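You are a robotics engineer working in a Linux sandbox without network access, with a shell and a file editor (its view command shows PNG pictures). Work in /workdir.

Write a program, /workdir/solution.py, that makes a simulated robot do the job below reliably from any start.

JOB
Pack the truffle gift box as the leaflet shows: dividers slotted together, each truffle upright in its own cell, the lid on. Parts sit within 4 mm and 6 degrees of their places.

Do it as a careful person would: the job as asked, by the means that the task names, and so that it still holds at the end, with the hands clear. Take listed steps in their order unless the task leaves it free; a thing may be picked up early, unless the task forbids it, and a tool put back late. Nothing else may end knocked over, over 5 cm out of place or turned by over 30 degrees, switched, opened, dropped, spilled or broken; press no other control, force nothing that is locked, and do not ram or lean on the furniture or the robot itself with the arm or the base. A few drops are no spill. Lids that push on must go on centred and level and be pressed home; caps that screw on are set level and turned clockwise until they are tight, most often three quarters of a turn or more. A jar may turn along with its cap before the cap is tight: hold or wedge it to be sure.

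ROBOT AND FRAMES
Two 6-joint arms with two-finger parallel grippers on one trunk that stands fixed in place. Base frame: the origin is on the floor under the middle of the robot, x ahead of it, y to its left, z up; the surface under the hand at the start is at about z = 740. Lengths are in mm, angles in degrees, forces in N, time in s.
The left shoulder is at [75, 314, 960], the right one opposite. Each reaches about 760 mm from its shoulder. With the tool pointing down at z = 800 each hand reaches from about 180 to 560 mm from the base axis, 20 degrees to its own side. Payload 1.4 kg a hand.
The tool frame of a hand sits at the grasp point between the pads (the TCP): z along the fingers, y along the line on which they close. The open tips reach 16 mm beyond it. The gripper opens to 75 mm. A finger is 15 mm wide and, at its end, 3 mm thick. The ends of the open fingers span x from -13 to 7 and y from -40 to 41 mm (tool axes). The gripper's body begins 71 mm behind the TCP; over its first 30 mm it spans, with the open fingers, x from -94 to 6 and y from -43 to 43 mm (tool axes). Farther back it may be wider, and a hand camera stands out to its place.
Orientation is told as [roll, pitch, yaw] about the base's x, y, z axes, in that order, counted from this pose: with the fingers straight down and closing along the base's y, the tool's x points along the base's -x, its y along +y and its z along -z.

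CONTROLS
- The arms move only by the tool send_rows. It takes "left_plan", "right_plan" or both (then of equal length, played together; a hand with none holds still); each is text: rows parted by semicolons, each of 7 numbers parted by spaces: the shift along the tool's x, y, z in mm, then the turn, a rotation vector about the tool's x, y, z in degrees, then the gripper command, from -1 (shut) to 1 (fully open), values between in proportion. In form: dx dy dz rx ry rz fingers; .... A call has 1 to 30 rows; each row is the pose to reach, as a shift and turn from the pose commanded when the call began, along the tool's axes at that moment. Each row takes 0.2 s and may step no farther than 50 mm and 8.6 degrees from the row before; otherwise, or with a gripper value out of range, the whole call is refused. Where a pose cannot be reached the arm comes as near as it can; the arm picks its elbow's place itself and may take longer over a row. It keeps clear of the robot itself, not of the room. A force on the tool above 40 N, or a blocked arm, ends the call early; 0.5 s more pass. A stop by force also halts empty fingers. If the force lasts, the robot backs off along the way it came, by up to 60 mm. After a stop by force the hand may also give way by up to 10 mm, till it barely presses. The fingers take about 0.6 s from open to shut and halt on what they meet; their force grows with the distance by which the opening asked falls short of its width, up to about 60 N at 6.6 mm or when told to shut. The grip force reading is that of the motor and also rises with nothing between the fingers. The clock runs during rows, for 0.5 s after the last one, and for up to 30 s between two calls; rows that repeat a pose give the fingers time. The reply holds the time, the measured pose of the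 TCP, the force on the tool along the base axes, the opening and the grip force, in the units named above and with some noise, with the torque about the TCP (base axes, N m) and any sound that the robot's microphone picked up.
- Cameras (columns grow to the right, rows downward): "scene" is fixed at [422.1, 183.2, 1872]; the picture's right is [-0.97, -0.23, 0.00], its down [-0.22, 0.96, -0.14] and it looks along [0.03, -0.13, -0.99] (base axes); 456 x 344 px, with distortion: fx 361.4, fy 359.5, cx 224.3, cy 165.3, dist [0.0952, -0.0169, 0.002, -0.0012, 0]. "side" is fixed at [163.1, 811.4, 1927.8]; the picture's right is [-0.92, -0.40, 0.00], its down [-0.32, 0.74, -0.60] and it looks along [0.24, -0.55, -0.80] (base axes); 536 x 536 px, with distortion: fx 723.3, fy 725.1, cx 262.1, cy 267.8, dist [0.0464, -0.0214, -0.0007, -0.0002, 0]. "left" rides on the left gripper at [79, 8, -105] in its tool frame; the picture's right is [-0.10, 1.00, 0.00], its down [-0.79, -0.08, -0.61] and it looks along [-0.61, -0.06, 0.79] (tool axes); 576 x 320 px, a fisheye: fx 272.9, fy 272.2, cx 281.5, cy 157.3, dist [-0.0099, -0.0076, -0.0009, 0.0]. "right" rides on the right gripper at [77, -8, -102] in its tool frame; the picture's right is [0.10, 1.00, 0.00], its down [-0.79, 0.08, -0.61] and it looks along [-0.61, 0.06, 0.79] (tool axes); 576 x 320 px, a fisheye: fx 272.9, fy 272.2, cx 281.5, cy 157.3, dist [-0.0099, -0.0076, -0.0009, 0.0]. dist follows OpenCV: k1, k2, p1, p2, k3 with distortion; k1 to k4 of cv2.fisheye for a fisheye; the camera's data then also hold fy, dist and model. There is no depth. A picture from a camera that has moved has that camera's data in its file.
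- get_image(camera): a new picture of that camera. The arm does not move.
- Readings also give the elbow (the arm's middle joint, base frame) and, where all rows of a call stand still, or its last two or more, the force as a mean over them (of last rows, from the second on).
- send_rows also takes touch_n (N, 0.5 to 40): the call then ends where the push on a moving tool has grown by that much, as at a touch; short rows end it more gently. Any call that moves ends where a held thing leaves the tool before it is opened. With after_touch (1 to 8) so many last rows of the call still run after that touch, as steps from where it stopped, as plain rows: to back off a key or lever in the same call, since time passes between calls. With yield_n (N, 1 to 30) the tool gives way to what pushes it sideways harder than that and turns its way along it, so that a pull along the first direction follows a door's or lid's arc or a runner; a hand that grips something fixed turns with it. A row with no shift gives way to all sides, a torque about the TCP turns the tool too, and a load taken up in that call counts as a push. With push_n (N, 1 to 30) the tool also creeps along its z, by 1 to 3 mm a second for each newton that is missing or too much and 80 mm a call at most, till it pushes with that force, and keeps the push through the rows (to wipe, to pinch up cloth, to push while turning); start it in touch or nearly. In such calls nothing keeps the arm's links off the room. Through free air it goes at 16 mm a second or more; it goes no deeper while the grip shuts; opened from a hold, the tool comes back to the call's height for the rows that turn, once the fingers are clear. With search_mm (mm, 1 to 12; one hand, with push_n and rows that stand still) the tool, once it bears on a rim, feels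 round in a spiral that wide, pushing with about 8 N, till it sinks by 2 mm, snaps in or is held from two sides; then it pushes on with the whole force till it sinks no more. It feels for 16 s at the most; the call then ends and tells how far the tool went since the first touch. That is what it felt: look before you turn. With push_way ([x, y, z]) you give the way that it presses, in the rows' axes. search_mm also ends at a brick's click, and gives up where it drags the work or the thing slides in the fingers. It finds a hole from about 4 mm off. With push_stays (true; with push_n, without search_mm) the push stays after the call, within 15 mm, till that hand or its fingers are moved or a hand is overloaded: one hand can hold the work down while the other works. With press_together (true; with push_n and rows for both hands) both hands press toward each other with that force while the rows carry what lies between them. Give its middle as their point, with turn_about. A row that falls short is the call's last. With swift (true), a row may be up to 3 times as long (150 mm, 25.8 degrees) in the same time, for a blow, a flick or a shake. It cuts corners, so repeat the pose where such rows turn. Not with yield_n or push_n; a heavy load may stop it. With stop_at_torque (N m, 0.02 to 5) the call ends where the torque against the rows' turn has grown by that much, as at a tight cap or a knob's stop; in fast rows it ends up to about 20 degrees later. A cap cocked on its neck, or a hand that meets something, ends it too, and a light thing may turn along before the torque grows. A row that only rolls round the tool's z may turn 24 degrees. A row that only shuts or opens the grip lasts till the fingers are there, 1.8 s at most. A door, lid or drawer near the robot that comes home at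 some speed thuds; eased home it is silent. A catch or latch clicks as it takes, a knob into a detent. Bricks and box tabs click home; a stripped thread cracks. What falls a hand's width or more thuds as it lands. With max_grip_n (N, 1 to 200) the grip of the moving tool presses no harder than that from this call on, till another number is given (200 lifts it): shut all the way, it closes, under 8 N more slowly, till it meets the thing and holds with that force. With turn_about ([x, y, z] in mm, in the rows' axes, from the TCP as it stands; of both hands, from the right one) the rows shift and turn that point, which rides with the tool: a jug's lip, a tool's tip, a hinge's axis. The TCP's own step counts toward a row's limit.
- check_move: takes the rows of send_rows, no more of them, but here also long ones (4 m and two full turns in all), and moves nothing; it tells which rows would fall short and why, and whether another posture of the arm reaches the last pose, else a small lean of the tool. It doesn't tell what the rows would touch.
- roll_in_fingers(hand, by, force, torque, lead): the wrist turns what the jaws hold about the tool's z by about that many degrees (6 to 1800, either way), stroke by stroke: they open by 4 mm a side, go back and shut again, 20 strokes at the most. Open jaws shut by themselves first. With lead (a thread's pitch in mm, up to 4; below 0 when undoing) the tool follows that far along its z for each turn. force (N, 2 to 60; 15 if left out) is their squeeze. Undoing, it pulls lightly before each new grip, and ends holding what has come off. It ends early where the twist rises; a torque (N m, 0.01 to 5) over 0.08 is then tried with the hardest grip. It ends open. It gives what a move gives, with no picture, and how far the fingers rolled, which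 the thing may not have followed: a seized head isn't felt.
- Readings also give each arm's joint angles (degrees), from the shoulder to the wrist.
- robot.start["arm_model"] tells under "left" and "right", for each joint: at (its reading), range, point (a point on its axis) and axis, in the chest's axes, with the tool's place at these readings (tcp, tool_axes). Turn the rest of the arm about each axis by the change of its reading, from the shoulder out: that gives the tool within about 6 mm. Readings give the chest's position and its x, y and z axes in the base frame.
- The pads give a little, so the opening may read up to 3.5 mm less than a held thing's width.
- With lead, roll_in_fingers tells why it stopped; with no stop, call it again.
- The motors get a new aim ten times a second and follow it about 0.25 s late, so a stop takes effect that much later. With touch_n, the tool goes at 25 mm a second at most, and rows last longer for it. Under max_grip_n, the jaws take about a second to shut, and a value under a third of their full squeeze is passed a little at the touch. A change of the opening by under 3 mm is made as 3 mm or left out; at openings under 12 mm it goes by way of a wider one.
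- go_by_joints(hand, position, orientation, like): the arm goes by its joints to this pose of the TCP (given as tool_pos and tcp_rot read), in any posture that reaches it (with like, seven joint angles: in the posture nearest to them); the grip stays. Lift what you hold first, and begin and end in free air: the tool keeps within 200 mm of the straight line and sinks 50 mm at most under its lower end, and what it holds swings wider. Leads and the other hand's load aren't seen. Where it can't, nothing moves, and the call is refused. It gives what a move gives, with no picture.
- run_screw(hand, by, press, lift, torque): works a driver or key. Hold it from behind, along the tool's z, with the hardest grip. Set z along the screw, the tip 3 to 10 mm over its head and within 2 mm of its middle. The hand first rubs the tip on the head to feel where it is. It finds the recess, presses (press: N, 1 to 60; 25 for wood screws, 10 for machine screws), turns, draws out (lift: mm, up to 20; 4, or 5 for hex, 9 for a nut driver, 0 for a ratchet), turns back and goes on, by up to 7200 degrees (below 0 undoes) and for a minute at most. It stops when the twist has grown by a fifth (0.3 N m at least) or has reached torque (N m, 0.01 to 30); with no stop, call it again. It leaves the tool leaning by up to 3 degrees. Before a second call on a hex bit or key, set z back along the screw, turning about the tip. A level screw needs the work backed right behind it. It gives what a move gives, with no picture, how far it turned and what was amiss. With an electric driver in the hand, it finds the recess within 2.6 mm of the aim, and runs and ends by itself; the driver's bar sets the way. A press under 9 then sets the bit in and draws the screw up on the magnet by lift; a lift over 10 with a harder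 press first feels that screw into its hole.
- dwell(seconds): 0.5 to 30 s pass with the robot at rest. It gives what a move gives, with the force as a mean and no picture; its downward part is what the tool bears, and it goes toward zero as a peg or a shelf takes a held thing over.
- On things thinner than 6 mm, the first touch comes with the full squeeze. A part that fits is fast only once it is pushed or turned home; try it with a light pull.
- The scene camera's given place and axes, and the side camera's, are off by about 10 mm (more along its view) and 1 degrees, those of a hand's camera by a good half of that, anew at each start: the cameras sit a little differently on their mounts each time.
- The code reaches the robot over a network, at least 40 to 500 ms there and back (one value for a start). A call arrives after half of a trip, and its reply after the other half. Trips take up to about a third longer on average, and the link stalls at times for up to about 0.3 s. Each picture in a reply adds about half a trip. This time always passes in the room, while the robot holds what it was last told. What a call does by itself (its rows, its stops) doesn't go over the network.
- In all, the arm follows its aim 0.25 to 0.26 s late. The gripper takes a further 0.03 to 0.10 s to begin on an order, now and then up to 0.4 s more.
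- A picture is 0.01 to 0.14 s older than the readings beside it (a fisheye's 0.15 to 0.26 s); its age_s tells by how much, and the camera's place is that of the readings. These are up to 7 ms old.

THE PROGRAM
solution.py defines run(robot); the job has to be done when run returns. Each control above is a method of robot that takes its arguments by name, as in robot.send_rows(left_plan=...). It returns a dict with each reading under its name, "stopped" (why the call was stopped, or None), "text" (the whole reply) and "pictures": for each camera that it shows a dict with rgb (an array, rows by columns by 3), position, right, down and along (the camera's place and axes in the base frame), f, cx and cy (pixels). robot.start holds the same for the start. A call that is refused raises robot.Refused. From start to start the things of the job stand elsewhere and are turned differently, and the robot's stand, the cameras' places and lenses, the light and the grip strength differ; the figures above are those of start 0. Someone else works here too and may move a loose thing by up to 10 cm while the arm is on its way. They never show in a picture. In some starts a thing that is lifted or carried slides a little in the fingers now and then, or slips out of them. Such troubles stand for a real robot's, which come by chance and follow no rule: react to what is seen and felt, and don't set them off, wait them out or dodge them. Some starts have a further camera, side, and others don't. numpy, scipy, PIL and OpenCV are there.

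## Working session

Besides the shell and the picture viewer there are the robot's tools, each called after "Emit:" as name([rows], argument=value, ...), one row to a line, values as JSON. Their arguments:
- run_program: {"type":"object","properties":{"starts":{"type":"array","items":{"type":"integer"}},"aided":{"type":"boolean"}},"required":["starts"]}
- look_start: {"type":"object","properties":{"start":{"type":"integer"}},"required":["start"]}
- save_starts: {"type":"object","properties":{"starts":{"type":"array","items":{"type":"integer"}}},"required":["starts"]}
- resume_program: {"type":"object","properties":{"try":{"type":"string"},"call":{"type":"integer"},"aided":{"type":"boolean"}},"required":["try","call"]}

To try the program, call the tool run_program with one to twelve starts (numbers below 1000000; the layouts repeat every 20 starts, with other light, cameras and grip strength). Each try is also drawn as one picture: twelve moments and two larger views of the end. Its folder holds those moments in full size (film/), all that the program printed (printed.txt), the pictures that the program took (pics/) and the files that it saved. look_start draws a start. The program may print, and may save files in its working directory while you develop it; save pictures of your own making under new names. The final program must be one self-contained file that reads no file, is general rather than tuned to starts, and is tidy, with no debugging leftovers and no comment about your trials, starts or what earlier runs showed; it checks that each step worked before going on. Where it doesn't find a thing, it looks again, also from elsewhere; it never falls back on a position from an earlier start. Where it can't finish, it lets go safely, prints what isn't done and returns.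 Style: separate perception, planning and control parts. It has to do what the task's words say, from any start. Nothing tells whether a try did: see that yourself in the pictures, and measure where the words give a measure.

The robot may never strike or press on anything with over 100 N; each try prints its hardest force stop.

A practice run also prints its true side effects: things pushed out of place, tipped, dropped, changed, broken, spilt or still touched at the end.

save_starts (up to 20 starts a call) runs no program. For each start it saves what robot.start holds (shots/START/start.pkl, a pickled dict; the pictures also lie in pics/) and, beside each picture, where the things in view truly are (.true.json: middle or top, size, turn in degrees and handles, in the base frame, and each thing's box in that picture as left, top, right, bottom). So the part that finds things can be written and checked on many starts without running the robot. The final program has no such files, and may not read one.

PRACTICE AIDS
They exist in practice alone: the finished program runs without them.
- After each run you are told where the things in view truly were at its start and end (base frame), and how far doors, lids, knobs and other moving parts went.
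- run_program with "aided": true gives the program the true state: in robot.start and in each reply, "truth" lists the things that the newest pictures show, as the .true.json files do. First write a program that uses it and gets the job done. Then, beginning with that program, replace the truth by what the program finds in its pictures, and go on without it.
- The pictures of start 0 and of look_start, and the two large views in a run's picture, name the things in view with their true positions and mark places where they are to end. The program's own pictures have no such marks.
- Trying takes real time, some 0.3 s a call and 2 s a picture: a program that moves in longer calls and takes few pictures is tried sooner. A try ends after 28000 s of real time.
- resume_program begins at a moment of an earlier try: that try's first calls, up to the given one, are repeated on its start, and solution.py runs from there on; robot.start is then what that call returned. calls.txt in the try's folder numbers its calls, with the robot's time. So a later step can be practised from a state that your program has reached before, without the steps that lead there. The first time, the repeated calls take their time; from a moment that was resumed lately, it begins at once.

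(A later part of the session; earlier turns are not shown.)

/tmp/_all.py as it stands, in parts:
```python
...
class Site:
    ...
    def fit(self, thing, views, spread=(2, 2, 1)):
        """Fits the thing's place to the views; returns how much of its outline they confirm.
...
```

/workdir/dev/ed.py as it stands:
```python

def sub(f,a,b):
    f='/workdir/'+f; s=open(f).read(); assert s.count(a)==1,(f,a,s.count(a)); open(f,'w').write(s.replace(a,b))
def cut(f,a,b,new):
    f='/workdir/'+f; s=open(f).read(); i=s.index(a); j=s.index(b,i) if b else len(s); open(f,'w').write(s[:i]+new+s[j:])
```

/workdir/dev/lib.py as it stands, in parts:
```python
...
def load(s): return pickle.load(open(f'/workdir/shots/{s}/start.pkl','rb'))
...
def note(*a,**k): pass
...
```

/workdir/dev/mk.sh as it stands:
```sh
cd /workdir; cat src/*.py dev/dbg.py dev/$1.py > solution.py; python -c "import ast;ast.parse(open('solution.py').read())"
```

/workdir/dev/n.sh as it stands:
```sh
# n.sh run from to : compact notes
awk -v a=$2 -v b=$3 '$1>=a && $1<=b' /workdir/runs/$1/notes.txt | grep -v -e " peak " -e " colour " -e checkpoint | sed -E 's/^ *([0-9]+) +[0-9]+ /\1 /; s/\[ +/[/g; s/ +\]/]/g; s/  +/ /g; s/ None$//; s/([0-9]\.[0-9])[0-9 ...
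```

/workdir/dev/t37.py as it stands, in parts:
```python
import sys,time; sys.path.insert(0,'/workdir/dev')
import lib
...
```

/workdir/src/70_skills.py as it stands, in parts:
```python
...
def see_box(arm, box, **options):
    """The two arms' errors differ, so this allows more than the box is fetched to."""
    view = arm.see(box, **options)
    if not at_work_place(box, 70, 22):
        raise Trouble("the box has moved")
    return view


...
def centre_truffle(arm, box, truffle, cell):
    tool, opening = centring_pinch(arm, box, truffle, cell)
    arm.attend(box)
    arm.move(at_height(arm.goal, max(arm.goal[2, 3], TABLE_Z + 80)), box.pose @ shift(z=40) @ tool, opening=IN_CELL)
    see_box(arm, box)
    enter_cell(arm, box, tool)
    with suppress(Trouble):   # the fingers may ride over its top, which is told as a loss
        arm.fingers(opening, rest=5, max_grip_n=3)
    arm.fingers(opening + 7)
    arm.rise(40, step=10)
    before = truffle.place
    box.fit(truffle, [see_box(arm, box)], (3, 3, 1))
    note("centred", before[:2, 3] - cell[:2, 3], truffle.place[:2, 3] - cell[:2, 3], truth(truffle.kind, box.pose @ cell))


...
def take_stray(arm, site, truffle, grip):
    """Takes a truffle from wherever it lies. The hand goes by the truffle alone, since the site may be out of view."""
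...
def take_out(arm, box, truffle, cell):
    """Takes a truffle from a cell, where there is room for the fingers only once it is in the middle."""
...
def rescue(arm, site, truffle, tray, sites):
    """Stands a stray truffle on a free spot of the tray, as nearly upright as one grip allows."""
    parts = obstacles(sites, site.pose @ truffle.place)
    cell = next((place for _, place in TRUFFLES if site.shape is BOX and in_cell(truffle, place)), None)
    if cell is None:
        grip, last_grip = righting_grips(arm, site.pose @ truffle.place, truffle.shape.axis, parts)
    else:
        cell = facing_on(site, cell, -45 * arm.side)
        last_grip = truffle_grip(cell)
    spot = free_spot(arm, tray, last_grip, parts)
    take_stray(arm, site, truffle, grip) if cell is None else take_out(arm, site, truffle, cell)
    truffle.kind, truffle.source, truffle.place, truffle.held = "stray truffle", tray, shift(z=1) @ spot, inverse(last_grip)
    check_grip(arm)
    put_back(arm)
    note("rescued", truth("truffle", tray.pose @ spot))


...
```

```bash
cd /workdir; grep -E " (strays|righting|stray|out|rescued|survey|TROUBLE|inspect|centred|step) " runs/030_start110/notes.txt | cut -c1-260
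```

```text
 420  185 survey [('car', 348, 412, 748), ('car', 312, 196, 740, 'az102'), ('ras', 456, 327, 748), ('coc', 388, 272, 748)]
 420  185 step place a carob truffle
 423  191 step place a carob truffle
 423  191 step place a carob truffle
 429  202 survey [('car', 312, 196, 740, 'az102'), ('car', 348, 412, 748), ('ras', 456, 327, 748), ('coc', 388, 272, 748)]
 429  203 righting 2.75 [285, 38, 0] -22
 438  215 stray [315.02 191.8  740.  ] [(317, 194, 755, -127, 74)]
 444  230 rescued [(358, 336, 763, -6, 0)]
 450  240 survey [('car', 357, 337, 748), ('car', 348, 413, 748), ('ras', 457, 327, 748), ('coc', 388, 272, 748)]
 452  243 TROUBLE place a carob truffle lost sight of the carob
 465  268 strays [('car', 363, 76, 745), ('car', 359, -50, 745), ('ras', 272, 112, 740, 'az117'), ('coc', 403, 125, 740), ('ras', 429, 138, 740), ('coc', 400, -14, 745), ('coc', 442, 27, 745), ('ras', 409, 29, 745, 'az87')] 6
 471  282 survey [('car', 409, 391, 748), ('car', 356, 338, 748), ('ras', 456, 328, 748), ('coc', 388, 273, 748)]
 481  302 centred [-5.41  1.94] [-4.05  2.51] [(402, -12, 760, 178, 0)]
 491  319 out [ 0.12 -0.65  0.79  0.81 -0.31 -0.44] [-0.8  1.1  4.1] [(402, -12, 760, 178, 0)]
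 498  338 rescued [(480, 392, 763, -77, 0)]
 504  348 survey [('car', 409, 389, 748), ('car', 356, 337, 748), ('ras', 456, 326, 748), ('coc', 388, 272, 748), ('coc', 479, 392, 748)]
 514  368 strays [('car', 363, 77, 745), ('car', 360, -49, 745), ('coc', 442, 27, 745), ('ras', 273, 113, 740, 'az117'), ('coc', 404, 126, 740), ('ras', 430, 139, 740), ('ras', 409, 30, 745, 'az72')] 5
 525  390 centred [-4.8   3.76] [-1.84  4.05] [(443, 32, 759, -168, 74)]
 537  407 out [-0.5  -0.32 -0.71  0.05  0.23 -0.21] [ 0.8 -0.5  2.2] [(444, 32, 759, -177, 83)]
 544  424 rescued [(507, 313, 762, -165, 74)]
 550  434 survey [('car', 409, 391, 748), ('car', 357, 338, 748), ('ras', 456, 328, 748), ('coc', 388, 273, 748), ('coc', 504, 313, 748, 'az-92'), ('coc', 479, 393, 748)]
 560  456 strays [('car', 363, 76, 745), ('car', 360, -50, 745), ('ras', 272, 111, 740, 'az118'), ('coc', 403, 125, 740), ('ras', 429, 138, 740), ('ras', 409, 29, 745, 'az58')] 4
 573  482 centred [-3.44 -4.72] [-3.34 -4.64] [(273, 111, 755, -159, 74)]
 582  495 TROUBLE place a carob truffle the left hand doesn't get into the cell
 595  521 strays [('car', 363, 76, 745), ('car', 360, -50, 745), ('coc', 403, 125, 740), ('ras', 273, 112, 740, 'az118'), ('ras', 429, 138, 740), ('ras', 407, 30, 745, 'az88')] 4
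 601  535 survey [('car', 409, 389, 748), ('car', 357, 337, 748), ('ras', 457, 327, 748), ('coc', 388, 272, 748), ('coc', 504, 311, 748, 'az-92'), ('coc', 480, 392, 748)]
 616  560 centred [-3.04 -2.99] [-3.29 -3.13] [(273, 111, 755, -159, 74)]
 627  578 out [-0.3  -0.67  6.01 -0.22  0.19 -0.  ] [-3.8  1.4  6.8] [(364, 77, 760, -87, 0)]
 629  587 TROUBLE place a carob truffle the left arm was stopped: stopped in row 4 (left hand): the held thing left the tool; the commanded pose is now the measured one
 643  613 strays [('car', 363, 76, 745), ('car', 361, -50, 745), ('ras', 273, 110, 740, 'az118'), ('coc', 403, 124, 740), ('ras', 429, 137, 740), ('ras', 404, 29, 745, 'az88')] 4
 649  628 survey [('car', 409, 389, 748), ('car', 357, 337, 748), ('ras', 456, 327, 748), ('coc', 388, 272, 748), ('coc', 503, 311, 748, 'az-92'), ('coc', 479, 392, 748)]
 659  648 centred [-3.22 -0.04] [-3.37 -0.13] [(273, 111, 755, -159, 74)]
 672  666 out [ 0.51  0.65  1.44 -0.73  0.31  0.18] [-1.6  2.4  5.4] [(364, 77, 760, -87, 0)]
 679  683 rescued [(480, 392, 763, -77, 0)]
 685  694 survey [('car', 356, 337, 748), ('car', 409, 389, 748), ('ras', 456, 326, 748), ('ras', 539, 386, 748, 'az-167'), ('coc', 388, 272, 748), ('coc', 479, 392, 748), ('coc', 503, 311, 748, 'az-92')]
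 695  715 strays [('car', 363, 75, 745), ('car', 360, -51, 745), ('ras', 272, 110, 740, 'az118'), ('coc', 403, 124, 740), ('ras', 429, 137, 740)] 3
 695  717 righting 0.99 [210, 38, 0] -22
 703  728 stray [272.16 111.59 740.  ] [(273, 111, 755, -159, 74)]
 709  743 rescued [(366, 437, 763, -103, 0)]
 715  754 survey [('car', 409, 389, 748), ('car', 356, 337, 748), ('ras', 456, 326, 748), ('ras', 540, 386, 748, 'az-137'), ('ras', 366, 438, 748), ('coc', 388, 272, 748), ('coc', 479, 392, 748), ('coc', 503, 311, 748, 'az-92')]
 726  775 strays [('car', 363, 76, 745), ('car', 361, -50, 745), ('coc', 403, 124, 740), ('ras', 429, 137, 740)] 2
 726  777 righting 20.02 [330, 20, -12] 20
 738  796 stray [400.83 125.16 740.  ] [(403, 126, 755, -152, 0)]
 744  810 rescued [(450, 253, 763, 146, 0)]
 750  821 survey [('car', 409, 389, 748), ('car', 357, 337, 748), ('ras', 456, 327, 748), ('ras', 366, 438, 748), ('ras', 539, 386, 748, 'az-167'), ('coc', 388, 272, 748), ('coc', 447, 253, 748), ('coc', 479, 392, 748), ('coc', 503, 311, 748, 'az-92')]
 760  840 strays [('car', 363, 75, 745), ('car', 360, -51, 745), ('ras', 429, 137, 740)] 1
 760  842 righting -2.63 [255, 20, 0] 20
 770  855 stray [429.92 140.67 740.  ] [(364, 77, 760, -87, 0)]
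 776  868 rescued [(507, 313, 762, -165, 74)]
 782  880 survey [('car', 409, 389, 748), ('car', 356, 337, 748), ('ras', 456, 327, 748), ('ras', 365, 438, 748), ('ras', 538, 386, 748, 'az-167'), ('coc', 388, 272, 748), ('ras', 566, 306, 748), ('coc', 447, 253, 748), ('coc', 479, 392, 748), ('coc', 503, 311
 799  911 step place a carob truffle
 817  939 step place a coconut truffle
 839  975 step place a coconut truffle
 858 1008 step place a coconut truffle
 875 1039 step place a coconut truffle
 875 1040 righting 37.02 [45, 38, 12] -22
 884 1051 stray [506.32 316.83 748.  ] [(507, 313, 762, -165, 74)]
 890 1066 rescued [(355, 349, 763, 171, 0)]
 896 1077 survey [('ras', 456, 327, 748), ('ras', 365, 439, 748), ('ras', 539, 387, 748, 'az-167'), ('coc', 353, 350, 748), ('ras', 567, 308, 748)]
 919 1115 step place a raspberry truffle
 937 1148 step place a raspberry truffle
 959 1188 step place a raspberry truffle
 959 1189 righting 0.12 [15, 38, 0] -22
 969 1202 stray [540.35 391.92 748.  ] [(446, 76, 760, -14, 0)]
 975 1217 rescued [(364, 77, 760, -87, 0)]
 981 1227 survey [('ras', 400, 361, 748), ('ras', 567, 306, 748)]
 999 1257 step place a raspberry truffle
1021 1294 step push the left tray back
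1028 1307 step push the right tray back
1028 1307 step check the truffles
1032 1315 inspect +0.0,-0.1 -0.7,-1.4 +0.6,+1.3 -0.4,+2.6 -1.5,-0.0 +0.3,-0.3 +0.3,-0.3 -0.4,+1.0 -0.3,-1.1 +2.6,+0.8 +1.6,-0.1 +0.8,+1.1
1032 1315 step put the lid on
```

View /workdir/runs/030_start110/film.png

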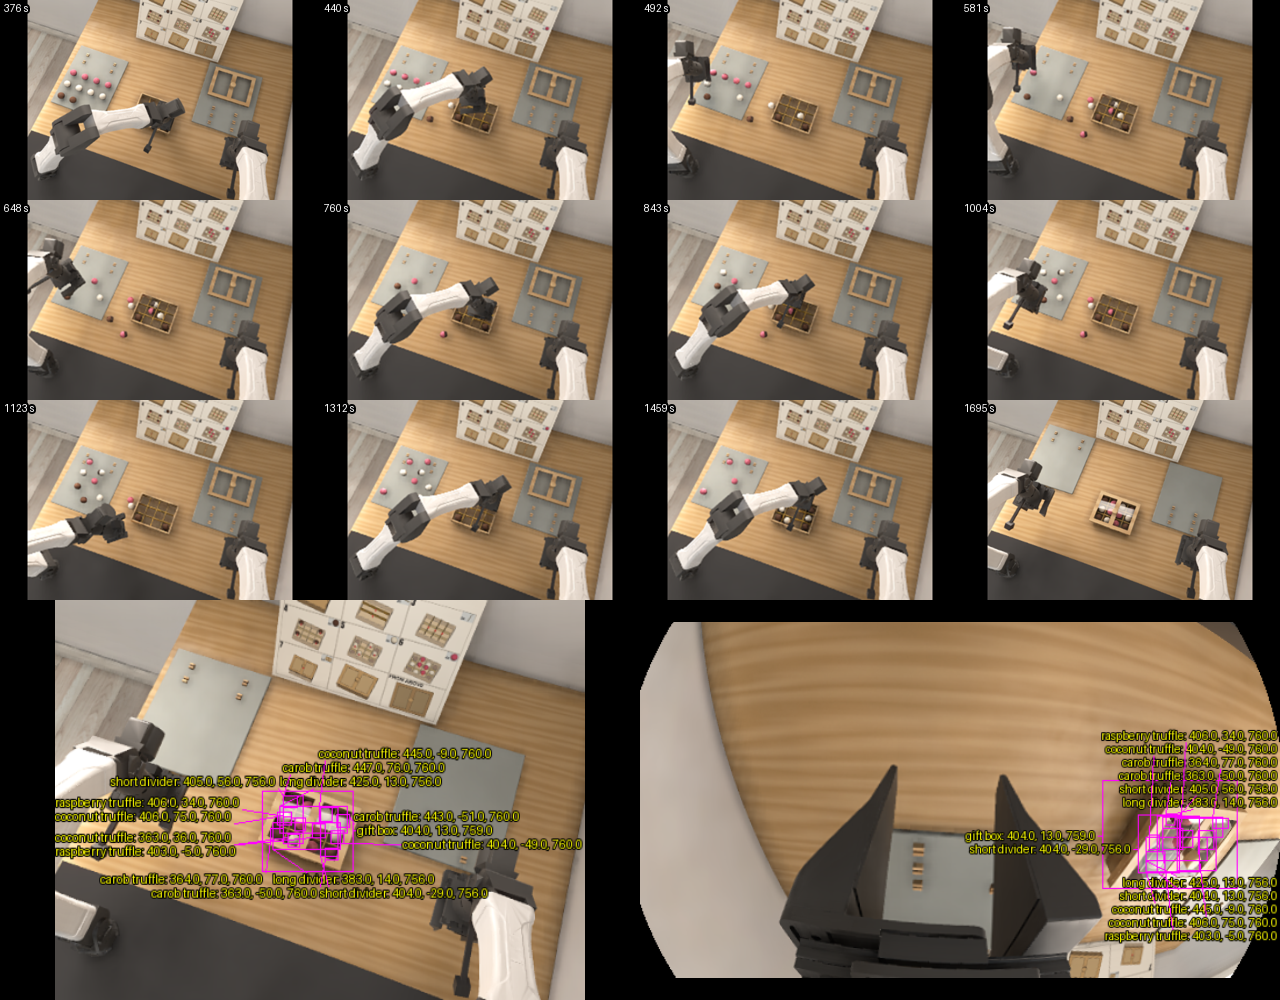

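```bash
cd /workdir; python - <<'E'
import pickle
L=pickle.load(open('runs/030_start110/log.pkl','rb'))
last=None
for e in L:
    if e['n']>470: break
    s=sorted((t['name'][:3],*[int(v) for v in t['centre']],t['tilt']) for t in e['truth'] or [] if 'truffle' in t['name'] or 'box' in t['name'])
    if s!=last: print(e['n'],e['cam'],s)
    last=s
E
sh dev/n.sh 030_start110 429 453 150 | grep -vE "flavour|stance|peak| fit "
```

```text
416 left [('car', 317, 194, 755, 74), ('car', 349, 411, 763, 0), ('car', 363, -50, 760, 0), ('car', 364, 77, 760, 0), ('coc', 391, 271, 763, 0), ('coc', 402, -14, 760, 0), ('coc', 403, 126, 755, 0), ('coc', 443, 27, 759, 94), ('gif', 404, 13, 759, 0), ('ras', 273, 111, 755, 74), ('ras', 458, 327, 763, 0)]
446 left [('car', 349, 411, 763, 0), ('car', 358, 336, 763, 0), ('car', 363, -50, 760, 0), ('car', 364, 77, 760, 0), ('coc', 391, 271, 763, 0), ('coc', 402, -14, 760, 0), ('coc', 403, 126, 755, 0), ('coc', 443, 27, 759, 94), ('gif', 404, 13, 759, 0), ('ras', 273, 111, 755, 74), ('ras', 458, 327, 763, 0)]
452 left [('car', 358, 336, 763, 0), ('car', 363, -50, 760, 0), ('car', 364, 77, 760, 0), ('car', 410, 389, 763, 0), ('coc', 391, 271, 763, 0), ('coc', 402, -14, 760, 0), ('coc', 403, 126, 755, 0), ('coc', 443, 27, 759, 94), ('gif', 404, 13, 759, 0), ('ras', 273, 111, 755, 74), ('ras', 458, 327, 763, 0)]
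429 locate left left tray 1.0 [-1.0 -0.1 -0.0 0.9 0.1 0.2]
429 survey [('car', 312, 196, 740, 'az102'), ('car', 348, 412, 748), ('ras', 456, 327, 748), ('coc', 388, 272, 748)]
429 room 6.81
429 righting 2.7 [285, 38, 0] -22
430 move left [310.2 203.7 839.2] [-0.3 0.4 -0.3 0.2 0.7 0.5] [2. 1.1 -1.2] 42.40
431 move left [309.7 203.0 810.3] [-0.8 -0.1 0.6 0.1 -0.0 0.2] [-1.1 0.2 2.3] 42.40
432 locate left carob 1.0 [3.9 -2.8 -0. -0.3 0. 0.]
433 move left [314.0 200.9 787.2] [-0.4 0.7 0.6 0.0 -0.2 -0.0] [0.1 -0.1 2.2] 42.40
434 locate left carob 1.0 [-0.2 -0.8 0. -0.1 0. -0.]
435 move left [315.1 199.2 765.6] [1.0 -0.1 0.9 -0.0 -0.2 -0.1] [-0.8 0.6 2.6] 42.40
436 locate left carob 1.0 [-0.6 -0.3 0. 0.1 0. -0.]
437 move left [314.7 198.6 764.0] [1.3 -0.3 -0.6 -0.0 -0.2 -0.1] [0.1 1.3 2.5] 42.40
438 move left [313.6 199.0 764.3] [0.2 0.0 -0.3 -0.0 -0.2 -0.0] [1.6 -0.1 -2.2] 42.40
438 stray [315.0 191.8 740.] [(317, 194, 755, -127, 74)]
439 move left [313.2 198.5 764.4] [-0.3 -0.4 -0.0 0.0 0.1 0.1] [0.3 0. -0.3] 27.10
440 move left [312.1 198.5 823.6] [-1.4 -0.4 -0.8 -0. 0.2 0.1] [-0.5 -0.2 -3.1] 27.10
441 move left [356.5 338.7 849.3] [1.3 -0.3 -0.6 -0.4 -0.2 -0.1] [-4.6 -0.6 0.5] 27.10
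442 move left [354.7 338.5 776.9] [-0.4 -0.5 1.6 -0.4 0.2 -0.0] [1. -0.2 5.1] 27.10
443 move left [354.6 338.3 776.7] [-0.5 -0.7 1.4 -0.4 0.3 -0.0] [-0.9 -0.6 2.6] 35.20
444 move left [355.4 338.1 833.1] [0.2 -0.9 -2.1 -0.5 0.2 -0.0] [0.4 0.3 -2.1] 35.20
444 rescued [(358, 336, 763, -6, 0)]
445 move left [359.1 388.0 870.2] [-1.4 0.7 0.2 0.2 0.3 0.2] [3.8 0.4 0.] 75.00
446 locate left left tray 1.0 [-0.9 2.8 0.3 -1.2 -0.1 0.0]
447 move left [331.0 334.9 870.2] [-0.2 -0.4 0.2 -0.5 0.3 -0.4] [3.5 0.8 0.1] 75.00
448 locate left left tray 1.0 [1.8 -3.2 -0.2 0.4 -0.0 -0.2]
449 move left [374.6 286.2 870.7] [1.0 -1.3 0.7 0.1 -0.4 -0.1] [-3.1 0.4 -0.9] 75.00
450 locate left left tray 1.0 [-0.8 0.2 -0.0 0.5 0.2 0.1]
450 survey [('car', 357, 337, 748), ('car', 348, 413, 748), ('ras', 457, 327, 748), ('coc', 388, 272, 748)]
450 room 9.99
451 move left [344.5 411.3 807.0] [-0.0 2.4 1.3 -0.1 0.1 0.6] [0.1 0.2 1.2] 45.00
452 locate left left tray 0.8 [-1.7 2.5 0.1 -0.9 -0.1 -0.5]
452 TROUBLE place a carob truffle lost sight of the carob
453 move left [280.2 309.8 867.9] [0.2 -0.1 -2.1 0.5 -0.3 0.1] [-0.9 0.3 -2.3] 45.00
```

```bash
cd /workdir; sh dev/n.sh 030_start110 561 629 130 | grep -E "steer|centred|out|TROUBLE|move" | awk '{ if ($2=="move") { gsub(/\[/,""); gsub(/\]/,""); print $1,"z",$6,"dz",$9,"F",$13,$14,$15,"o",$16 } else print }' | tr '\n' '|' | cut -c1-3500
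```

```text
561 z 827.6 dz 0.3 F 4.3 -3.7 -0.9 o 30.00|563 z 802.3 dz 3.0 F -0.4 -0.3 1.6 o 30.00|564 z 800.2 dz 1.0 F 0.6 -0.2 0.9 o 30.00|565 steer [0.1 -0.0 2.0 -0.2 -0.4 0.1]|566 z 798.8 dz 0.3 F 1.5 -1.7 0.5 o 30.00|567 steer [0.3 0.3 -0.5 0.0 -0.1 -0.1]|568 z 787.8 dz 0.8 F -0.3 -0.6 2.4 o 30.00|569 steer [0.3 -0.1 0.5 -0.1 0.3 0.0]|570 z 786.6 dz -0.3 F 2.4 -2.9 2.3 o 17.20|571 z 786.5 dz -0.4 F 1.3 -1.1 -0.3 o 25.20|572 z 824.0 dz -2.9 F -1.9 0.4 -1.2 o 25.20|573 centred [-3.4 -4.7] [-3.3 -4.6] [(273, 111, 755, -159, 74)]|574 z 817.3 dz -0.5 F 3.9 -3.1 -0.5 o 31.20|576 z 793.4 dz 3.0 F -0.1 0.5 3. o 31.20|577 z 790.9 dz 0.5 F -2.5 1.3 0.6 o 31.20|578 steer [-0.1 0.4 1.1 -0.2 0.1 -0.0]|579 z 780.3 dz 1.9 F 1.6 -0.7 5.3 o 31.00|580 steer [-1.0 -0.9 2.0 -0.2 0.2 -0.1]|581 z 779.5 dz 3.1 F -4. 2.4 6.9 o 31.00|582 steer [-1.1 -0.9 1.5 0.0 0.1 -0.0]|582 TROUBLE place a carob truffle the left hand doesn't get into the cell|583 z 867.3 dz -2.6 F 3.2 0.2 -0.8 o 31.20|584 z 848.2 dz -1.7 F -2.4 2. -0.5 o 74.50|586 z 889.1 dz -0.8 F -0.3 0.6 -2.8 o 74.50|588 z 870.1 dz 0.0 F 1.9 -2.1 -0.5 o 74.50|590 z 872.3 dz 2.3 F -5.6 4.3 -0.6 o 74.50|592 z 837.7 dz -2.2 F 3.9 -3. -0.5 o 74.50|594 z 839.1 dz -0.8 F 1.6 -2.7 -0.4 o 74.50|596 z 869.7 dz -0.2 F -2.4 -0.9 -0.2 o 74.50|598 z 869.3 dz -0.6 F 3.2 0.9 0.2 o 74.50|600 z 871.3 dz 1.3 F -2.8 -0.2 0.4 o 74.50|602 z 825.8 dz 0.1 F 3.9 -2.6 -1.2 o 31.50|604 z 800.5 dz 2.8 F -1.2 -0.1 1.7 o 31.50|605 z 798.2 dz 0.5 F -2.9 1.9 0.2 o 31.50|606 steer [-0.4 -1.9 1.0 0. -0.1 0.2]|607 z 784.7 dz -0.7 F -4.9 3.4 0.3 o 31.50|608 steer [0.7 1.2 -1.2 0.0 0.3 -0.1]|609 z 785.7 dz -0.2 F -5. 3.3 0.5 o 31.50|610 steer [-0.8 -1.4 0.5 -0.1 0.4 -0.1]|611 z 785.3 dz -0.6 F -3.2 2.5 -0.2 o 31.50|612 steer [0.6 0.2 -0.4 0.1 -0.0 -0.2]|613 z 785.2 dz -0.9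 F 2.3 -2.2 0.7 o 21.80|614 z 784.5 dz -1.6 F 3. -3.9 0.4 o 27.80|615 z 822.0 dz -4.1 F -0.2 0. -2.4 o 27.80|616 centred [-3.0 -2.9] [-3.2 -3.1] [(273, 111, 755, -159, 74)]|617 z 816.1 dz -1.7 F 3.6 -3.4 -0.4 o 30.80|619 z 792.6 dz 2.2 F -0.5 -0.6 1.6 o 30.80|620 z 790.4 dz 0.1 F 0.8 -1. 0.4 o 30.80|621 steer [0.5 0.4 0.5 0.0 -0.2 0.1]|622 z 779.6 dz 1.5 F -0.9 0. 1.9 o 30.80|623 steer [-0.3 -0.7 1.7 -0.4 0.0 -0.0]|624 z 779.4 dz 2.4 F -3.7 2.5 4.6 o 30.60|625 steer [-0.2 -0.7 1.1 -0.2 0.1 0.0]|626 z 778.3 dz 4.2 F -3.8 1.4 6.8 o 30.60|627 out [-0.3 -0.6 6.0 -0.2 0.1 -0.] [-3.8 1.4 6.8] [(364, 77, 760, -87, 0)]|628 z 777.9 dz 3.8 F -0.3 0.3 7.3 o 25.60|629 z 788.9 dz -0.1 F 1.6 -0.4 1.1 o 0.0|629 TROUBLE place a carob truffle the left arm was stopped: stopped in row 4 (left hand): the held thing left the tool; the comman|
```

```bash
cd /workdir; cat > /tmp/p.py <<'E'
import sys; sys.path.insert(0,'/workdir/dev')
from ed import *
sub('src/70_skills.py','''    before = truffle.place
    box.fit(truffle, [see_box(arm, box)], (3, 3, 1))
    note("centred", before[:2, 3] - cell[:2, 3], truffle''','''    box.fit(truffle, [see_box(arm, box)], (3, 3, 1))
    note("centred", truffle''')
sub('src/70_skills.py','''    take_stray(arm, site, truffle, grip) if cell is None else take_out(arm, site, truffle, cell)
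''','''    if cell is None:
        take_stray(arm, site, truffle, grip)
    else:
        take_out(arm, site, truffle, cell)
''')
E
python /tmp/p.py; sh dev/mk.sh e8; cat dev/sum.py; nproc
```

```text
import sys,re,glob,numpy as np
for r in sorted(sum((glob.glob(f'/workdir/runs/{a}*') for a in sys.argv[1:]),[])):
    L=[l.split() for l in open(r+'/notes.txt')]
    def sup(name):
        v=[float(l[l.index(name)+1]) for l in L if l[2]=='locate' and name in l]
        return '%s %.2f/%.2f'%(name,min(v),np.median(v)) if v else ''
    pl=[np.array(re.search(r'\[(.*?)\]',' '.join(l)).group(1).split(),float) for l in L if l[2]=='placed']
    F=[np.linalg.norm(np.array(re.findall(r'\[(.*?)\]',' '.join(l))[2].split(),float)) for l in L if l[2]=='move']
    fit=[float(l[5 if l[4]=='divider' else 4]) for l in L if l[2]=='fit' and l[3]!='truffle']
    print(r.split('/')[-1],'calls',L[-1][0],'sec',L[-1][1],sup('box'),sup('tray'),sup('lid'),'fitmin',sorted(fit)[:3],'levels',sum(l[2]=='level' for l in L),'lidlooks',sum(l[2]=='lid' for l in L),'Fmax %.0f'%max(F))
    if pl: print('   placed',' '.join('%.1f,%.1f'%tuple(p) for p in pl))
    for l in L:
        if l[2]=='TROUBLE': print('   ',' '.join(l))
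2
```

Emit:
run_program(starts=[108,113,114,115,116,117,118,119], aided=true)

```text
start 108: the program ran to its end; ended at 897 s after 567 calls; force stops 0; side effects: none; picture: runs/031_start108/film.png
truly, at the start (base frame, mm): gift box middle [546.0, 52.0, 759.0], turned -80.0 degrees; long divider middle [653.0, 345.0, 759.0], turned -92.0 degrees; long divider middle [693.0, 344.0, 759.0], turned -92.0 degrees; short divider middle [448.0, -275.0, 759.0], turned -90.0 degrees; short divider middle [483.0, -275.0, 759.0], turned -90.0 degrees; short divider middle [518.0, -275.0, 759.0], turned -90.0 degrees; carob truffle middle [466.0, 438.0, 763.0], turned -92.0 degrees; carob truffle middle [464.0, 380.0, 763.0], turned -92.0 degrees; carob truffle middle [462.0, 322.0, 763.0], turned -92.0 degrees; carob truffle middle [461.0, 264.0, 763.0], turned -92.0 degrees; coconut truffle middle [526.0, 436.0, 763.0], turned -92.0 degrees; coconut truffle middle [524.0, 378.0, 763.0], turned -92.0 degrees; coconut truffle middle [522.0, 320.0, 763.0], turned -92.0 degrees; coconut truffle middle [521.0, 262.0, 763.0], turned -92.0 degrees; raspberry truffle middle [586.0, 434.0, 763.0], turned -92.0 degrees; raspberry truffle middle [584.0, 376.0, 763.0], turned -92.0 degrees
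truly, at the end (base frame, mm): gift box middle [400.0, 23.0, 759.0], turned -90.0 degrees; long divider middle [422.0, 23.0, 756.0], turned -90.0 degrees; long divider middle [380.0, 23.0, 756.0], turned -90.0 degrees; short divider middle [401.0, 23.0, 756.0], turned 179.0 degrees; short divider middle [401.0, -19.0, 756.0], turned -179.0 degrees; short divider middle [401.0, 65.0, 756.0], turned 180.0 degrees; carob truffle middle [358.0, 87.0, 760.0], turned -124.0 degrees; carob truffle middle [357.0, -38.0, 760.0], turned -109.0 degrees; carob truffle middle [443.0, 86.0, 760.0], turned -101.0 degrees; carob truffle middle [444.0, -39.0, 760.0], turned -88.0 degrees; coconut truffle middle [357.0, 46.0, 760.0], turned -117.0 degrees; coconut truffle middle [443.0, 1.0, 760.0], turned -108.0 degrees; coconut truffle middle [401.0, 84.0, 760.0], turned 171.0 degrees; coconut truffle middle [400.0, -40.0, 760.0], turned -179.0 degrees; raspberry truffle middle [358.0, 3.0, 760.0], turned -114.0 degrees; raspberry truffle middle [442.0, 45.0, 760.0], turned -105.0 degrees
Trouble (put the lid on): the right arm was stopped: stopped in row 15 (right hand): the arm was blocked; the commanded pose is now the measured one

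start 113: the program ran to its end; ended at 1119 s after 632 calls; force stops 0; side effects: none; picture: runs/031_start113/film.png
truly, at the start (base frame, mm): gift box middle [558.0, 17.0, 759.0], turned -55.0 degrees; long divider middle [658.0, 350.0, 759.0], turned -90.0 degrees; long divider middle [698.0, 350.0, 759.0], turned -90.0 degrees; short divider middle [448.0, -275.0, 759.0], turned -90.0 degrees; short divider middle [483.0, -275.0, 759.0], turned -90.0 degrees; short divider middle [518.0, -275.0, 759.0], turned -90.0 degrees; carob truffle middle [468.0, 437.0, 763.0], turned -90.0 degrees; carob truffle middle [468.0, 379.0, 763.0], turned -90.0 degrees; carob truffle middle [468.0, 321.0, 763.0], turned -90.0 degrees; carob truffle middle [468.0, 263.0, 763.0], turned -90.0 degrees; coconut truffle middle [528.0, 437.0, 763.0], turned -90.0 degrees; coconut truffle middle [528.0, 379.0, 763.0], turned -90.0 degrees; coconut truffle middle [528.0, 321.0, 763.0], turned -90.0 degrees; coconut truffle middle [528.0, 263.0, 763.0], turned -90.0 degrees; raspberry truffle middle [588.0, 437.0, 763.0], turned -90.0 degrees; raspberry truffle middle [588.0, 379.0, 763.0], turned -90.0 degrees
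truly, at the end (base frame, mm): gift box middle [413.0, 19.0, 759.0], turned -88.0 degrees; long divider middle [435.0, 20.0, 756.0], turned -88.0 degrees; long divider middle [392.0, 19.0, 756.0], turned -88.0 degrees; short divider middle [414.0, 20.0, 756.0], turned -178.0 degrees; short divider middle [415.0, -23.0, 756.0], turned -178.0 degrees; short divider middle [412.0, 63.0, 756.0], turned -178.0 degrees; carob truffle middle [370.0, 82.0, 760.0], turned -116.0 degrees; carob truffle middle [375.0, -45.0, 760.0], turned -104.0 degrees; carob truffle middle [453.0, 86.0, 760.0], turned -103.0 degrees; carob truffle middle [457.0, -43.0, 760.0], turned -82.0 degrees; coconut truffle middle [372.0, 40.0, 760.0], turned -111.0 degrees; coconut truffle middle [454.0, 0.0, 760.0], turned -103.0 degrees; coconut truffle middle [412.0, 81.0, 760.0], turned 177.0 degrees; coconut truffle middle [415.0, -43.0, 760.0], turned -173.0 degrees; raspberry truffle middle [372.0, -4.0, 760.0], turned -107.0 degrees; raspberry truffle middle [454.0, 42.0, 760.0], turned -101.0 degrees

start 114: the program ran to its end; ended at 869 s after 527 calls; force stops 0; side effects: none; picture: runs/031_start114/film.png
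truly, at the start (base frame, mm): gift box middle [556.0, 30.0, 759.0], turned -98.0 degrees; long divider middle [658.0, 350.0, 759.0], turned -90.0 degrees; long divider middle [698.0, 350.0, 759.0], turned -90.0 degrees; short divider middle [448.0, -275.0, 759.0], turned -90.0 degrees; short divider middle [483.0, -275.0, 759.0], turned -90.0 degrees; short divider middle [518.0, -275.0, 759.0], turned -90.0 degrees; carob truffle middle [468.0, 437.0, 763.0], turned -90.0 degrees; carob truffle middle [468.0, 379.0, 763.0], turned -90.0 degrees; carob truffle middle [468.0, 321.0, 763.0], turned -90.0 degrees; carob truffle middle [468.0, 263.0, 763.0], turned -90.0 degrees; coconut truffle middle [528.0, 437.0, 763.0], turned -90.0 degrees; coconut truffle middle [528.0, 379.0, 763.0], turned -90.0 degrees; coconut truffle middle [528.0, 321.0, 763.0], turned -90.0 degrees; coconut truffle middle [528.0, 263.0, 763.0], turned -90.0 degrees; raspberry truffle middle [588.0, 437.0, 763.0], turned -90.0 degrees; raspberry truffle middle [588.0, 379.0, 763.0], turned -90.0 degrees
truly, at the end (base frame, mm): gift box middle [418.0, 14.0, 759.0], turned -88.0 degrees; long divider middle [398.0, 14.0, 756.0], turned -88.0 degrees; long divider middle [440.0, 15.0, 756.0], turned -88.0 degrees; short divider middle [418.0, 14.0, 756.0], turned -178.0 degrees; short divider middle [417.0, 57.0, 756.0], turned -179.0 degrees; short divider middle [420.0, -28.0, 756.0], turned -177.0 degrees; carob truffle middle [463.0, -46.0, 760.0], turned -119.0 degrees; carob truffle middle [458.0, 77.0, 760.0], turned -108.0 degrees; carob truffle middle [380.0, -50.0, 760.0], turned -96.0 degrees; carob truffle middle [375.0, 75.0, 760.0], turned -85.0 degrees; coconut truffle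 middle [460.0, -6.0, 760.0], turned -114.0 degrees; coconut truffle middle [376.0, 35.0, 760.0], turned -105.0 degrees; coconut truffle middle [421.0, -47.0, 760.0], turned 175.0 degrees; coconut truffle middle [416.0, 75.0, 760.0], turned -174.0 degrees; raspberry truffle middle [459.0, 37.0, 760.0], turned -109.0 degrees; raspberry truffle middle [378.0, -9.0, 760.0], turned -103.0 degrees

start 115: the program ran to its end; ended at 1041 s after 655 calls; force stops 0; side effects: none; picture: runs/031_start115/film.png
truly, at the start (base frame, mm): gift box middle [576.0, 33.0, 759.0], turned -86.0 degrees; long divider middle [658.0, 350.0, 759.0], turned -90.0 degrees; long divider middle [698.0, 350.0, 759.0], turned -90.0 degrees; short divider middle [448.0, -275.0, 759.0], turned -90.0 degrees; short divider middle [483.0, -275.0, 759.0], turned -90.0 degrees; short divider middle [518.0, -275.0, 759.0], turned -90.0 degrees; carob truffle middle [468.0, 437.0, 763.0], turned -90.0 degrees; carob truffle middle [468.0, 379.0, 763.0], turned -90.0 degrees; carob truffle middle [468.0, 321.0, 763.0], turned -90.0 degrees; carob truffle middle [468.0, 263.0, 763.0], turned -90.0 degrees; coconut truffle middle [528.0, 437.0, 763.0], turned -90.0 degrees; coconut truffle middle [528.0, 379.0, 763.0], turned -90.0 degrees; coconut truffle middle [528.0, 321.0, 763.0], turned -90.0 degrees; coconut truffle middle [528.0, 263.0, 763.0], turned -90.0 degrees; raspberry truffle middle [588.0, 437.0, 763.0], turned -90.0 degrees; raspberry truffle middle [588.0, 379.0, 763.0], turned -90.0 degrees
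truly, at the end (base frame, mm): gift box middle [409.0, 19.0, 759.0], turned -87.0 degrees; long divider middle [429.0, 21.0, 756.0], turned -87.0 degrees; long divider middle [388.0, 19.0, 756.0], turned -87.0 degrees; short divider middle [409.0, 20.0, 756.0], turned -177.0 degrees; short divider middle [461.0, -302.0, 759.0], turned -90.0 degrees; short divider middle [518.0, -275.0, 759.0], turned -90.0 degrees; carob truffle middle [355.0, 438.0, 763.0], turned -91.0 degrees; carob truffle middle [354.0, 380.0, 763.0], turned -91.0 degrees; carob truffle middle [352.0, 322.0, 763.0], turned -91.0 degrees; carob truffle middle [351.0, 264.0, 763.0], turned -91.0 degrees; coconut truffle middle [415.0, 436.0, 763.0], turned -91.0 degrees; coconut truffle middle [414.0, 378.0, 763.0], turned -91.0 degrees; coconut truffle middle [412.0, 320.0, 763.0], turned -91.0 degrees; coconut truffle middle [411.0, 262.0, 763.0], turned -91.0 degrees; raspberry truffle middle [475.0, 435.0, 763.0], turned -91.0 degrees; raspberry truffle middle [474.0, 377.0, 763.0], turned -91.0 degrees
Trouble (place a short divider): the short divider doesn't go home
Trouble (place a short divider): the short divider doesn't go home
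Trouble (place a short divider): the short divider doesn't go home
Trouble (place a short divider): the short divider doesn't go home
Trouble (place a short divider): the short divider doesn't go home
Not done from place a short divider 18

start 116: the program ran to its end; ended at 862 s after 580 calls; force stops 0; side effects: none; picture: runs/031_start116/film.png
truly, at the start (base frame, mm): gift box middle [552.0, -4.0, 759.0], turned -70.0 degrees; long divider middle [658.0, 350.0, 759.0], turned -90.0 degrees; long divider middle [698.0, 350.0, 759.0], turned -90.0 degrees; short divider middle [448.0, -275.0, 759.0], turned -90.0 degrees; short divider middle [483.0, -275.0, 759.0], turned -90.0 degrees; short divider middle [518.0, -275.0, 759.0], turned -90.0 degrees; carob truffle middle [468.0, 437.0, 763.0], turned -90.0 degrees; carob truffle middle [468.0, 379.0, 763.0], turned -90.0 degrees; carob truffle middle [468.0, 321.0, 763.0], turned -90.0 degrees; carob truffle middle [468.0, 263.0, 763.0], turned -90.0 degrees; coconut truffle middle [528.0, 437.0, 763.0], turned -90.0 degrees; coconut truffle middle [528.0, 379.0, 763.0], turned -90.0 degrees; coconut truffle middle [528.0, 321.0, 763.0], turned -90.0 degrees; coconut truffle middle [528.0, 263.0, 763.0], turned -90.0 degrees; raspberry truffle middle [588.0, 437.0, 763.0], turned -90.0 degrees; raspberry truffle middle [588.0, 379.0, 763.0], turned -90.0 degrees
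truly, at the end (base frame, mm): gift box middle [409.0, 17.0, 759.0], turned -88.0 degrees; long divider middle [430.0, 18.0, 756.0], turned -88.0 degrees; long divider middle [388.0, 17.0, 756.0], turned -88.0 degrees; short divider middle [409.0, 17.0, 756.0], turned -179.0 degrees; short divider middle [411.0, -25.0, 756.0], turned -178.0 degrees; short divider middle [407.0, 60.0, 756.0], turned -177.0 degrees; carob truffle middle [365.0, 79.0, 760.0], turned -116.0 degrees; carob truffle middle [372.0, -47.0, 760.0], turned -106.0 degrees; carob truffle middle [448.0, 85.0, 760.0], turned -95.0 degrees; carob truffle middle [456.0, -44.0, 760.0], turned -74.0 degrees; coconut truffle middle [367.0, 37.0, 760.0], turned -108.0 degrees; coconut truffle middle [452.0, -1.0, 760.0], turned -103.0 degrees; coconut truffle middle [407.0, 80.0, 760.0], turned 176.0 degrees; coconut truffle middle [412.0, -46.0, 760.0], turned -173.0 degrees; raspberry truffle middle [369.0, -4.0, 760.0], turned -108.0 degrees; raspberry truffle middle [451.0, 40.0, 760.0], turned -101.0 degrees

start 117: the program ran to its end; ended at 979 s after 627 calls; force stops 0; side effects: none; picture: runs/031_start117/film.png
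truly, at the start (base frame, mm): gift box middle [552.0, -11.0, 759.0], turned -89.0 degrees; long divider middle [658.0, 350.0, 759.0], turned -90.0 degrees; long divider middle [698.0, 350.0, 759.0], turned -90.0 degrees; short divider middle [448.0, -275.0, 759.0], turned -90.0 degrees; short divider middle [483.0, -275.0, 759.0], turned -90.0 degrees; short divider middle [518.0, -275.0, 759.0], turned -90.0 degrees; carob truffle middle [468.0, 437.0, 763.0], turned -90.0 degrees; carob truffle middle [468.0, 379.0, 763.0], turned -90.0 degrees; carob truffle middle [468.0, 321.0, 763.0], turned -90.0 degrees; carob truffle middle [468.0, 263.0, 763.0], turned -90.0 degrees; coconut truffle middle [528.0, 437.0, 763.0], turned -90.0 degrees; coconut truffle middle [528.0, 379.0, 763.0], turned -90.0 degrees; coconut truffle middle [528.0, 321.0, 763.0], turned -90.0 degrees; coconut truffle middle [528.0, 263.0, 763.0], turned -90.0 degrees; raspberry truffle middle [588.0, 437.0, 763.0], turned -90.0 degrees; raspberry truffle middle [588.0, 379.0, 763.0], turned -90.0 degrees
truly, at the end (base frame, mm): gift box middle [407.0, 18.0, 759.0], turned -88.0 degrees; long divider middle [428.0, 19.0, 756.0], turned -88.0 degrees; long divider middle [386.0, 17.0, 756.0], turned -88.0 degrees; short divider middle [407.0, 18.0, 756.0], turned -178.0 degrees; short divider middle [408.0, -24.0, 756.0], turned -178.0 degrees; short divider middle [405.0, 60.0, 756.0], turned -176.0 degrees; carob truffle middle [366.0, 80.0, 760.0], turned -119.0 degrees; carob truffle middle [368.0, -46.0, 760.0], turned -107.0 degrees; carob truffle middle [445.0, 83.0, 760.0], turned -97.0 degrees; carob truffle middle [450.0, -44.0, 760.0], turned -82.0 degrees; coconut truffle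 middle [365.0, 38.0, 760.0], turned -110.0 degrees; coconut truffle middle [450.0, -3.0, 760.0], turned -103.0 degrees; coconut truffle middle [405.0, 80.0, 760.0], turned 176.0 degrees; coconut truffle middle [409.0, -46.0, 760.0], turned -173.0 degrees; raspberry truffle middle [366.0, -4.0, 760.0], turned -109.0 degrees; raspberry truffle middle [449.0, 42.0, 760.0], turned -103.0 degrees

start 118: the program ran to its end; ended at 863 s after 557 calls; force stops 0; side effects: none; picture: runs/031_start118/film.png
truly, at the start (base frame, mm): gift box middle [548.0, 24.0, 759.0], turned -110.0 degrees; long divider middle [654.0, 345.0, 759.0], turned -91.0 degrees; long divider middle [694.0, 344.0, 759.0], turned -91.0 degrees; short divider middle [448.0, -275.0, 759.0], turned -90.0 degrees; short divider middle [483.0, -275.0, 759.0], turned -90.0 degrees; short divider middle [518.0, -275.0, 759.0], turned -90.0 degrees; carob truffle middle [466.0, 436.0, 763.0], turned -91.0 degrees; carob truffle middle [465.0, 378.0, 763.0], turned -91.0 degrees; carob truffle middle [464.0, 320.0, 763.0], turned -91.0 degrees; carob truffle middle [462.0, 262.0, 763.0], turned -91.0 degrees; coconut truffle middle [526.0, 435.0, 763.0], turned -91.0 degrees; coconut truffle middle [525.0, 377.0, 763.0], turned -91.0 degrees; coconut truffle middle [524.0, 319.0, 763.0], turned -91.0 degrees; coconut truffle middle [522.0, 261.0, 763.0], turned -91.0 degrees; raspberry truffle middle [586.0, 433.0, 763.0], turned -91.0 degrees; raspberry truffle middle [585.0, 375.0, 763.0], turned -91.0 degrees
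truly, at the end (base frame, mm): gift box middle [400.0, 33.0, 759.0], turned -91.0 degrees; long divider middle [379.0, 34.0, 756.0], turned -91.0 degrees; long divider middle [421.0, 32.0, 756.0], turned -91.0 degrees; short divider middle [400.0, 33.0, 756.0], turned 177.0 degrees; short divider middle [401.0, 75.0, 756.0], turned 179.0 degrees; short divider middle [399.0, -9.0, 756.0], turned 177.0 degrees; carob truffle middle [444.0, -31.0, 760.0], turned -117.0 degrees; carob truffle middle [443.0, 97.0, 760.0], turned -106.0 degrees; carob truffle middle [359.0, -30.0, 760.0], turned -97.0 degrees; carob truffle middle [360.0, 95.0, 760.0], turned -87.0 degrees; coconut truffle middle [443.0, 11.0, 760.0], turned -113.0 degrees; coconut truffle middle [358.0, 56.0, 760.0], turned -108.0 degrees; coconut truffle middle [400.0, -29.0, 760.0], turned 173.0 degrees; coconut truffle middle [402.0, 93.0, 760.0], turned -177.0 degrees; raspberry truffle middle [444.0, 54.0, 760.0], turned -108.0 degrees; raspberry truffle middle [357.0, 14.0, 760.0], turned -106.0 degrees
Trouble (put the lid on): the right arm was stopped: stopped in row 14 (right hand): the arm was blocked; the commanded pose is now the measured one

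start 119: the program ran to its end; ended at 1053 s after 570 calls; force stops 0; side effects: none; picture: runs/031_start119/film.png
truly, at the start (base frame, mm): gift box middle [556.0, 1.0, 759.0], turned -103.0 degrees; long divider middle [656.0, 344.0, 759.0], turned -90.0 degrees; long divider middle [696.0, 345.0, 759.0], turned -90.0 degrees; short divider middle [448.0, -275.0, 759.0], turned -90.0 degrees; short divider middle [483.0, -275.0, 759.0], turned -90.0 degrees; short divider middle [518.0, -275.0, 759.0], turned -90.0 degrees; carob truffle middle [466.0, 430.0, 763.0], turned -90.0 degrees; carob truffle middle [466.0, 372.0, 763.0], turned -90.0 degrees; carob truffle middle [467.0, 314.0, 763.0], turned -90.0 degrees; carob truffle middle [467.0, 256.0, 763.0], turned -90.0 degrees; coconut truffle middle [526.0, 430.0, 763.0], turned -90.0 degrees; coconut truffle middle [526.0, 372.0, 763.0], turned -90.0 degrees; coconut truffle middle [527.0, 314.0, 763.0], turned -90.0 degrees; coconut truffle middle [527.0, 256.0, 763.0], turned -90.0 degrees; raspberry truffle middle [586.0, 431.0, 763.0], turned -90.0 degrees; raspberry truffle middle [586.0, 373.0, 763.0], turned -90.0 degrees
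truly, at the end (base frame, mm): gift box middle [407.0, 22.0, 759.0], turned -90.0 degrees; long divider middle [386.0, 23.0, 756.0], turned -90.0 degrees; long divider middle [429.0, 22.0, 756.0], turned -90.0 degrees; short divider middle [407.0, 22.0, 756.0], turned 180.0 degrees; short divider middle [407.0, 65.0, 756.0], turned -180.0 degrees; short divider middle [407.0, -20.0, 756.0], turned 180.0 degrees; carob truffle middle [448.0, -41.0, 760.0], turned -116.0 degrees; carob truffle middle [449.0, 86.0, 760.0], turned -105.0 degrees; carob truffle middle [367.0, -41.0, 760.0], turned -93.0 degrees; carob truffle middle [365.0, 84.0, 760.0], turned -83.0 degrees; coconut truffle middle [449.0, 3.0, 760.0], turned -108.0 degrees; coconut truffle middle [366.0, 44.0, 760.0], turned -104.0 degrees; coconut truffle middle [407.0, -40.0, 760.0], turned 176.0 degrees; coconut truffle middle [408.0, 84.0, 760.0], turned -172.0 degrees; raspberry truffle middle [447.0, 45.0, 760.0], turned -108.0 degrees; raspberry truffle middle [365.0, 2.0, 760.0], turned -101.0 degrees
```

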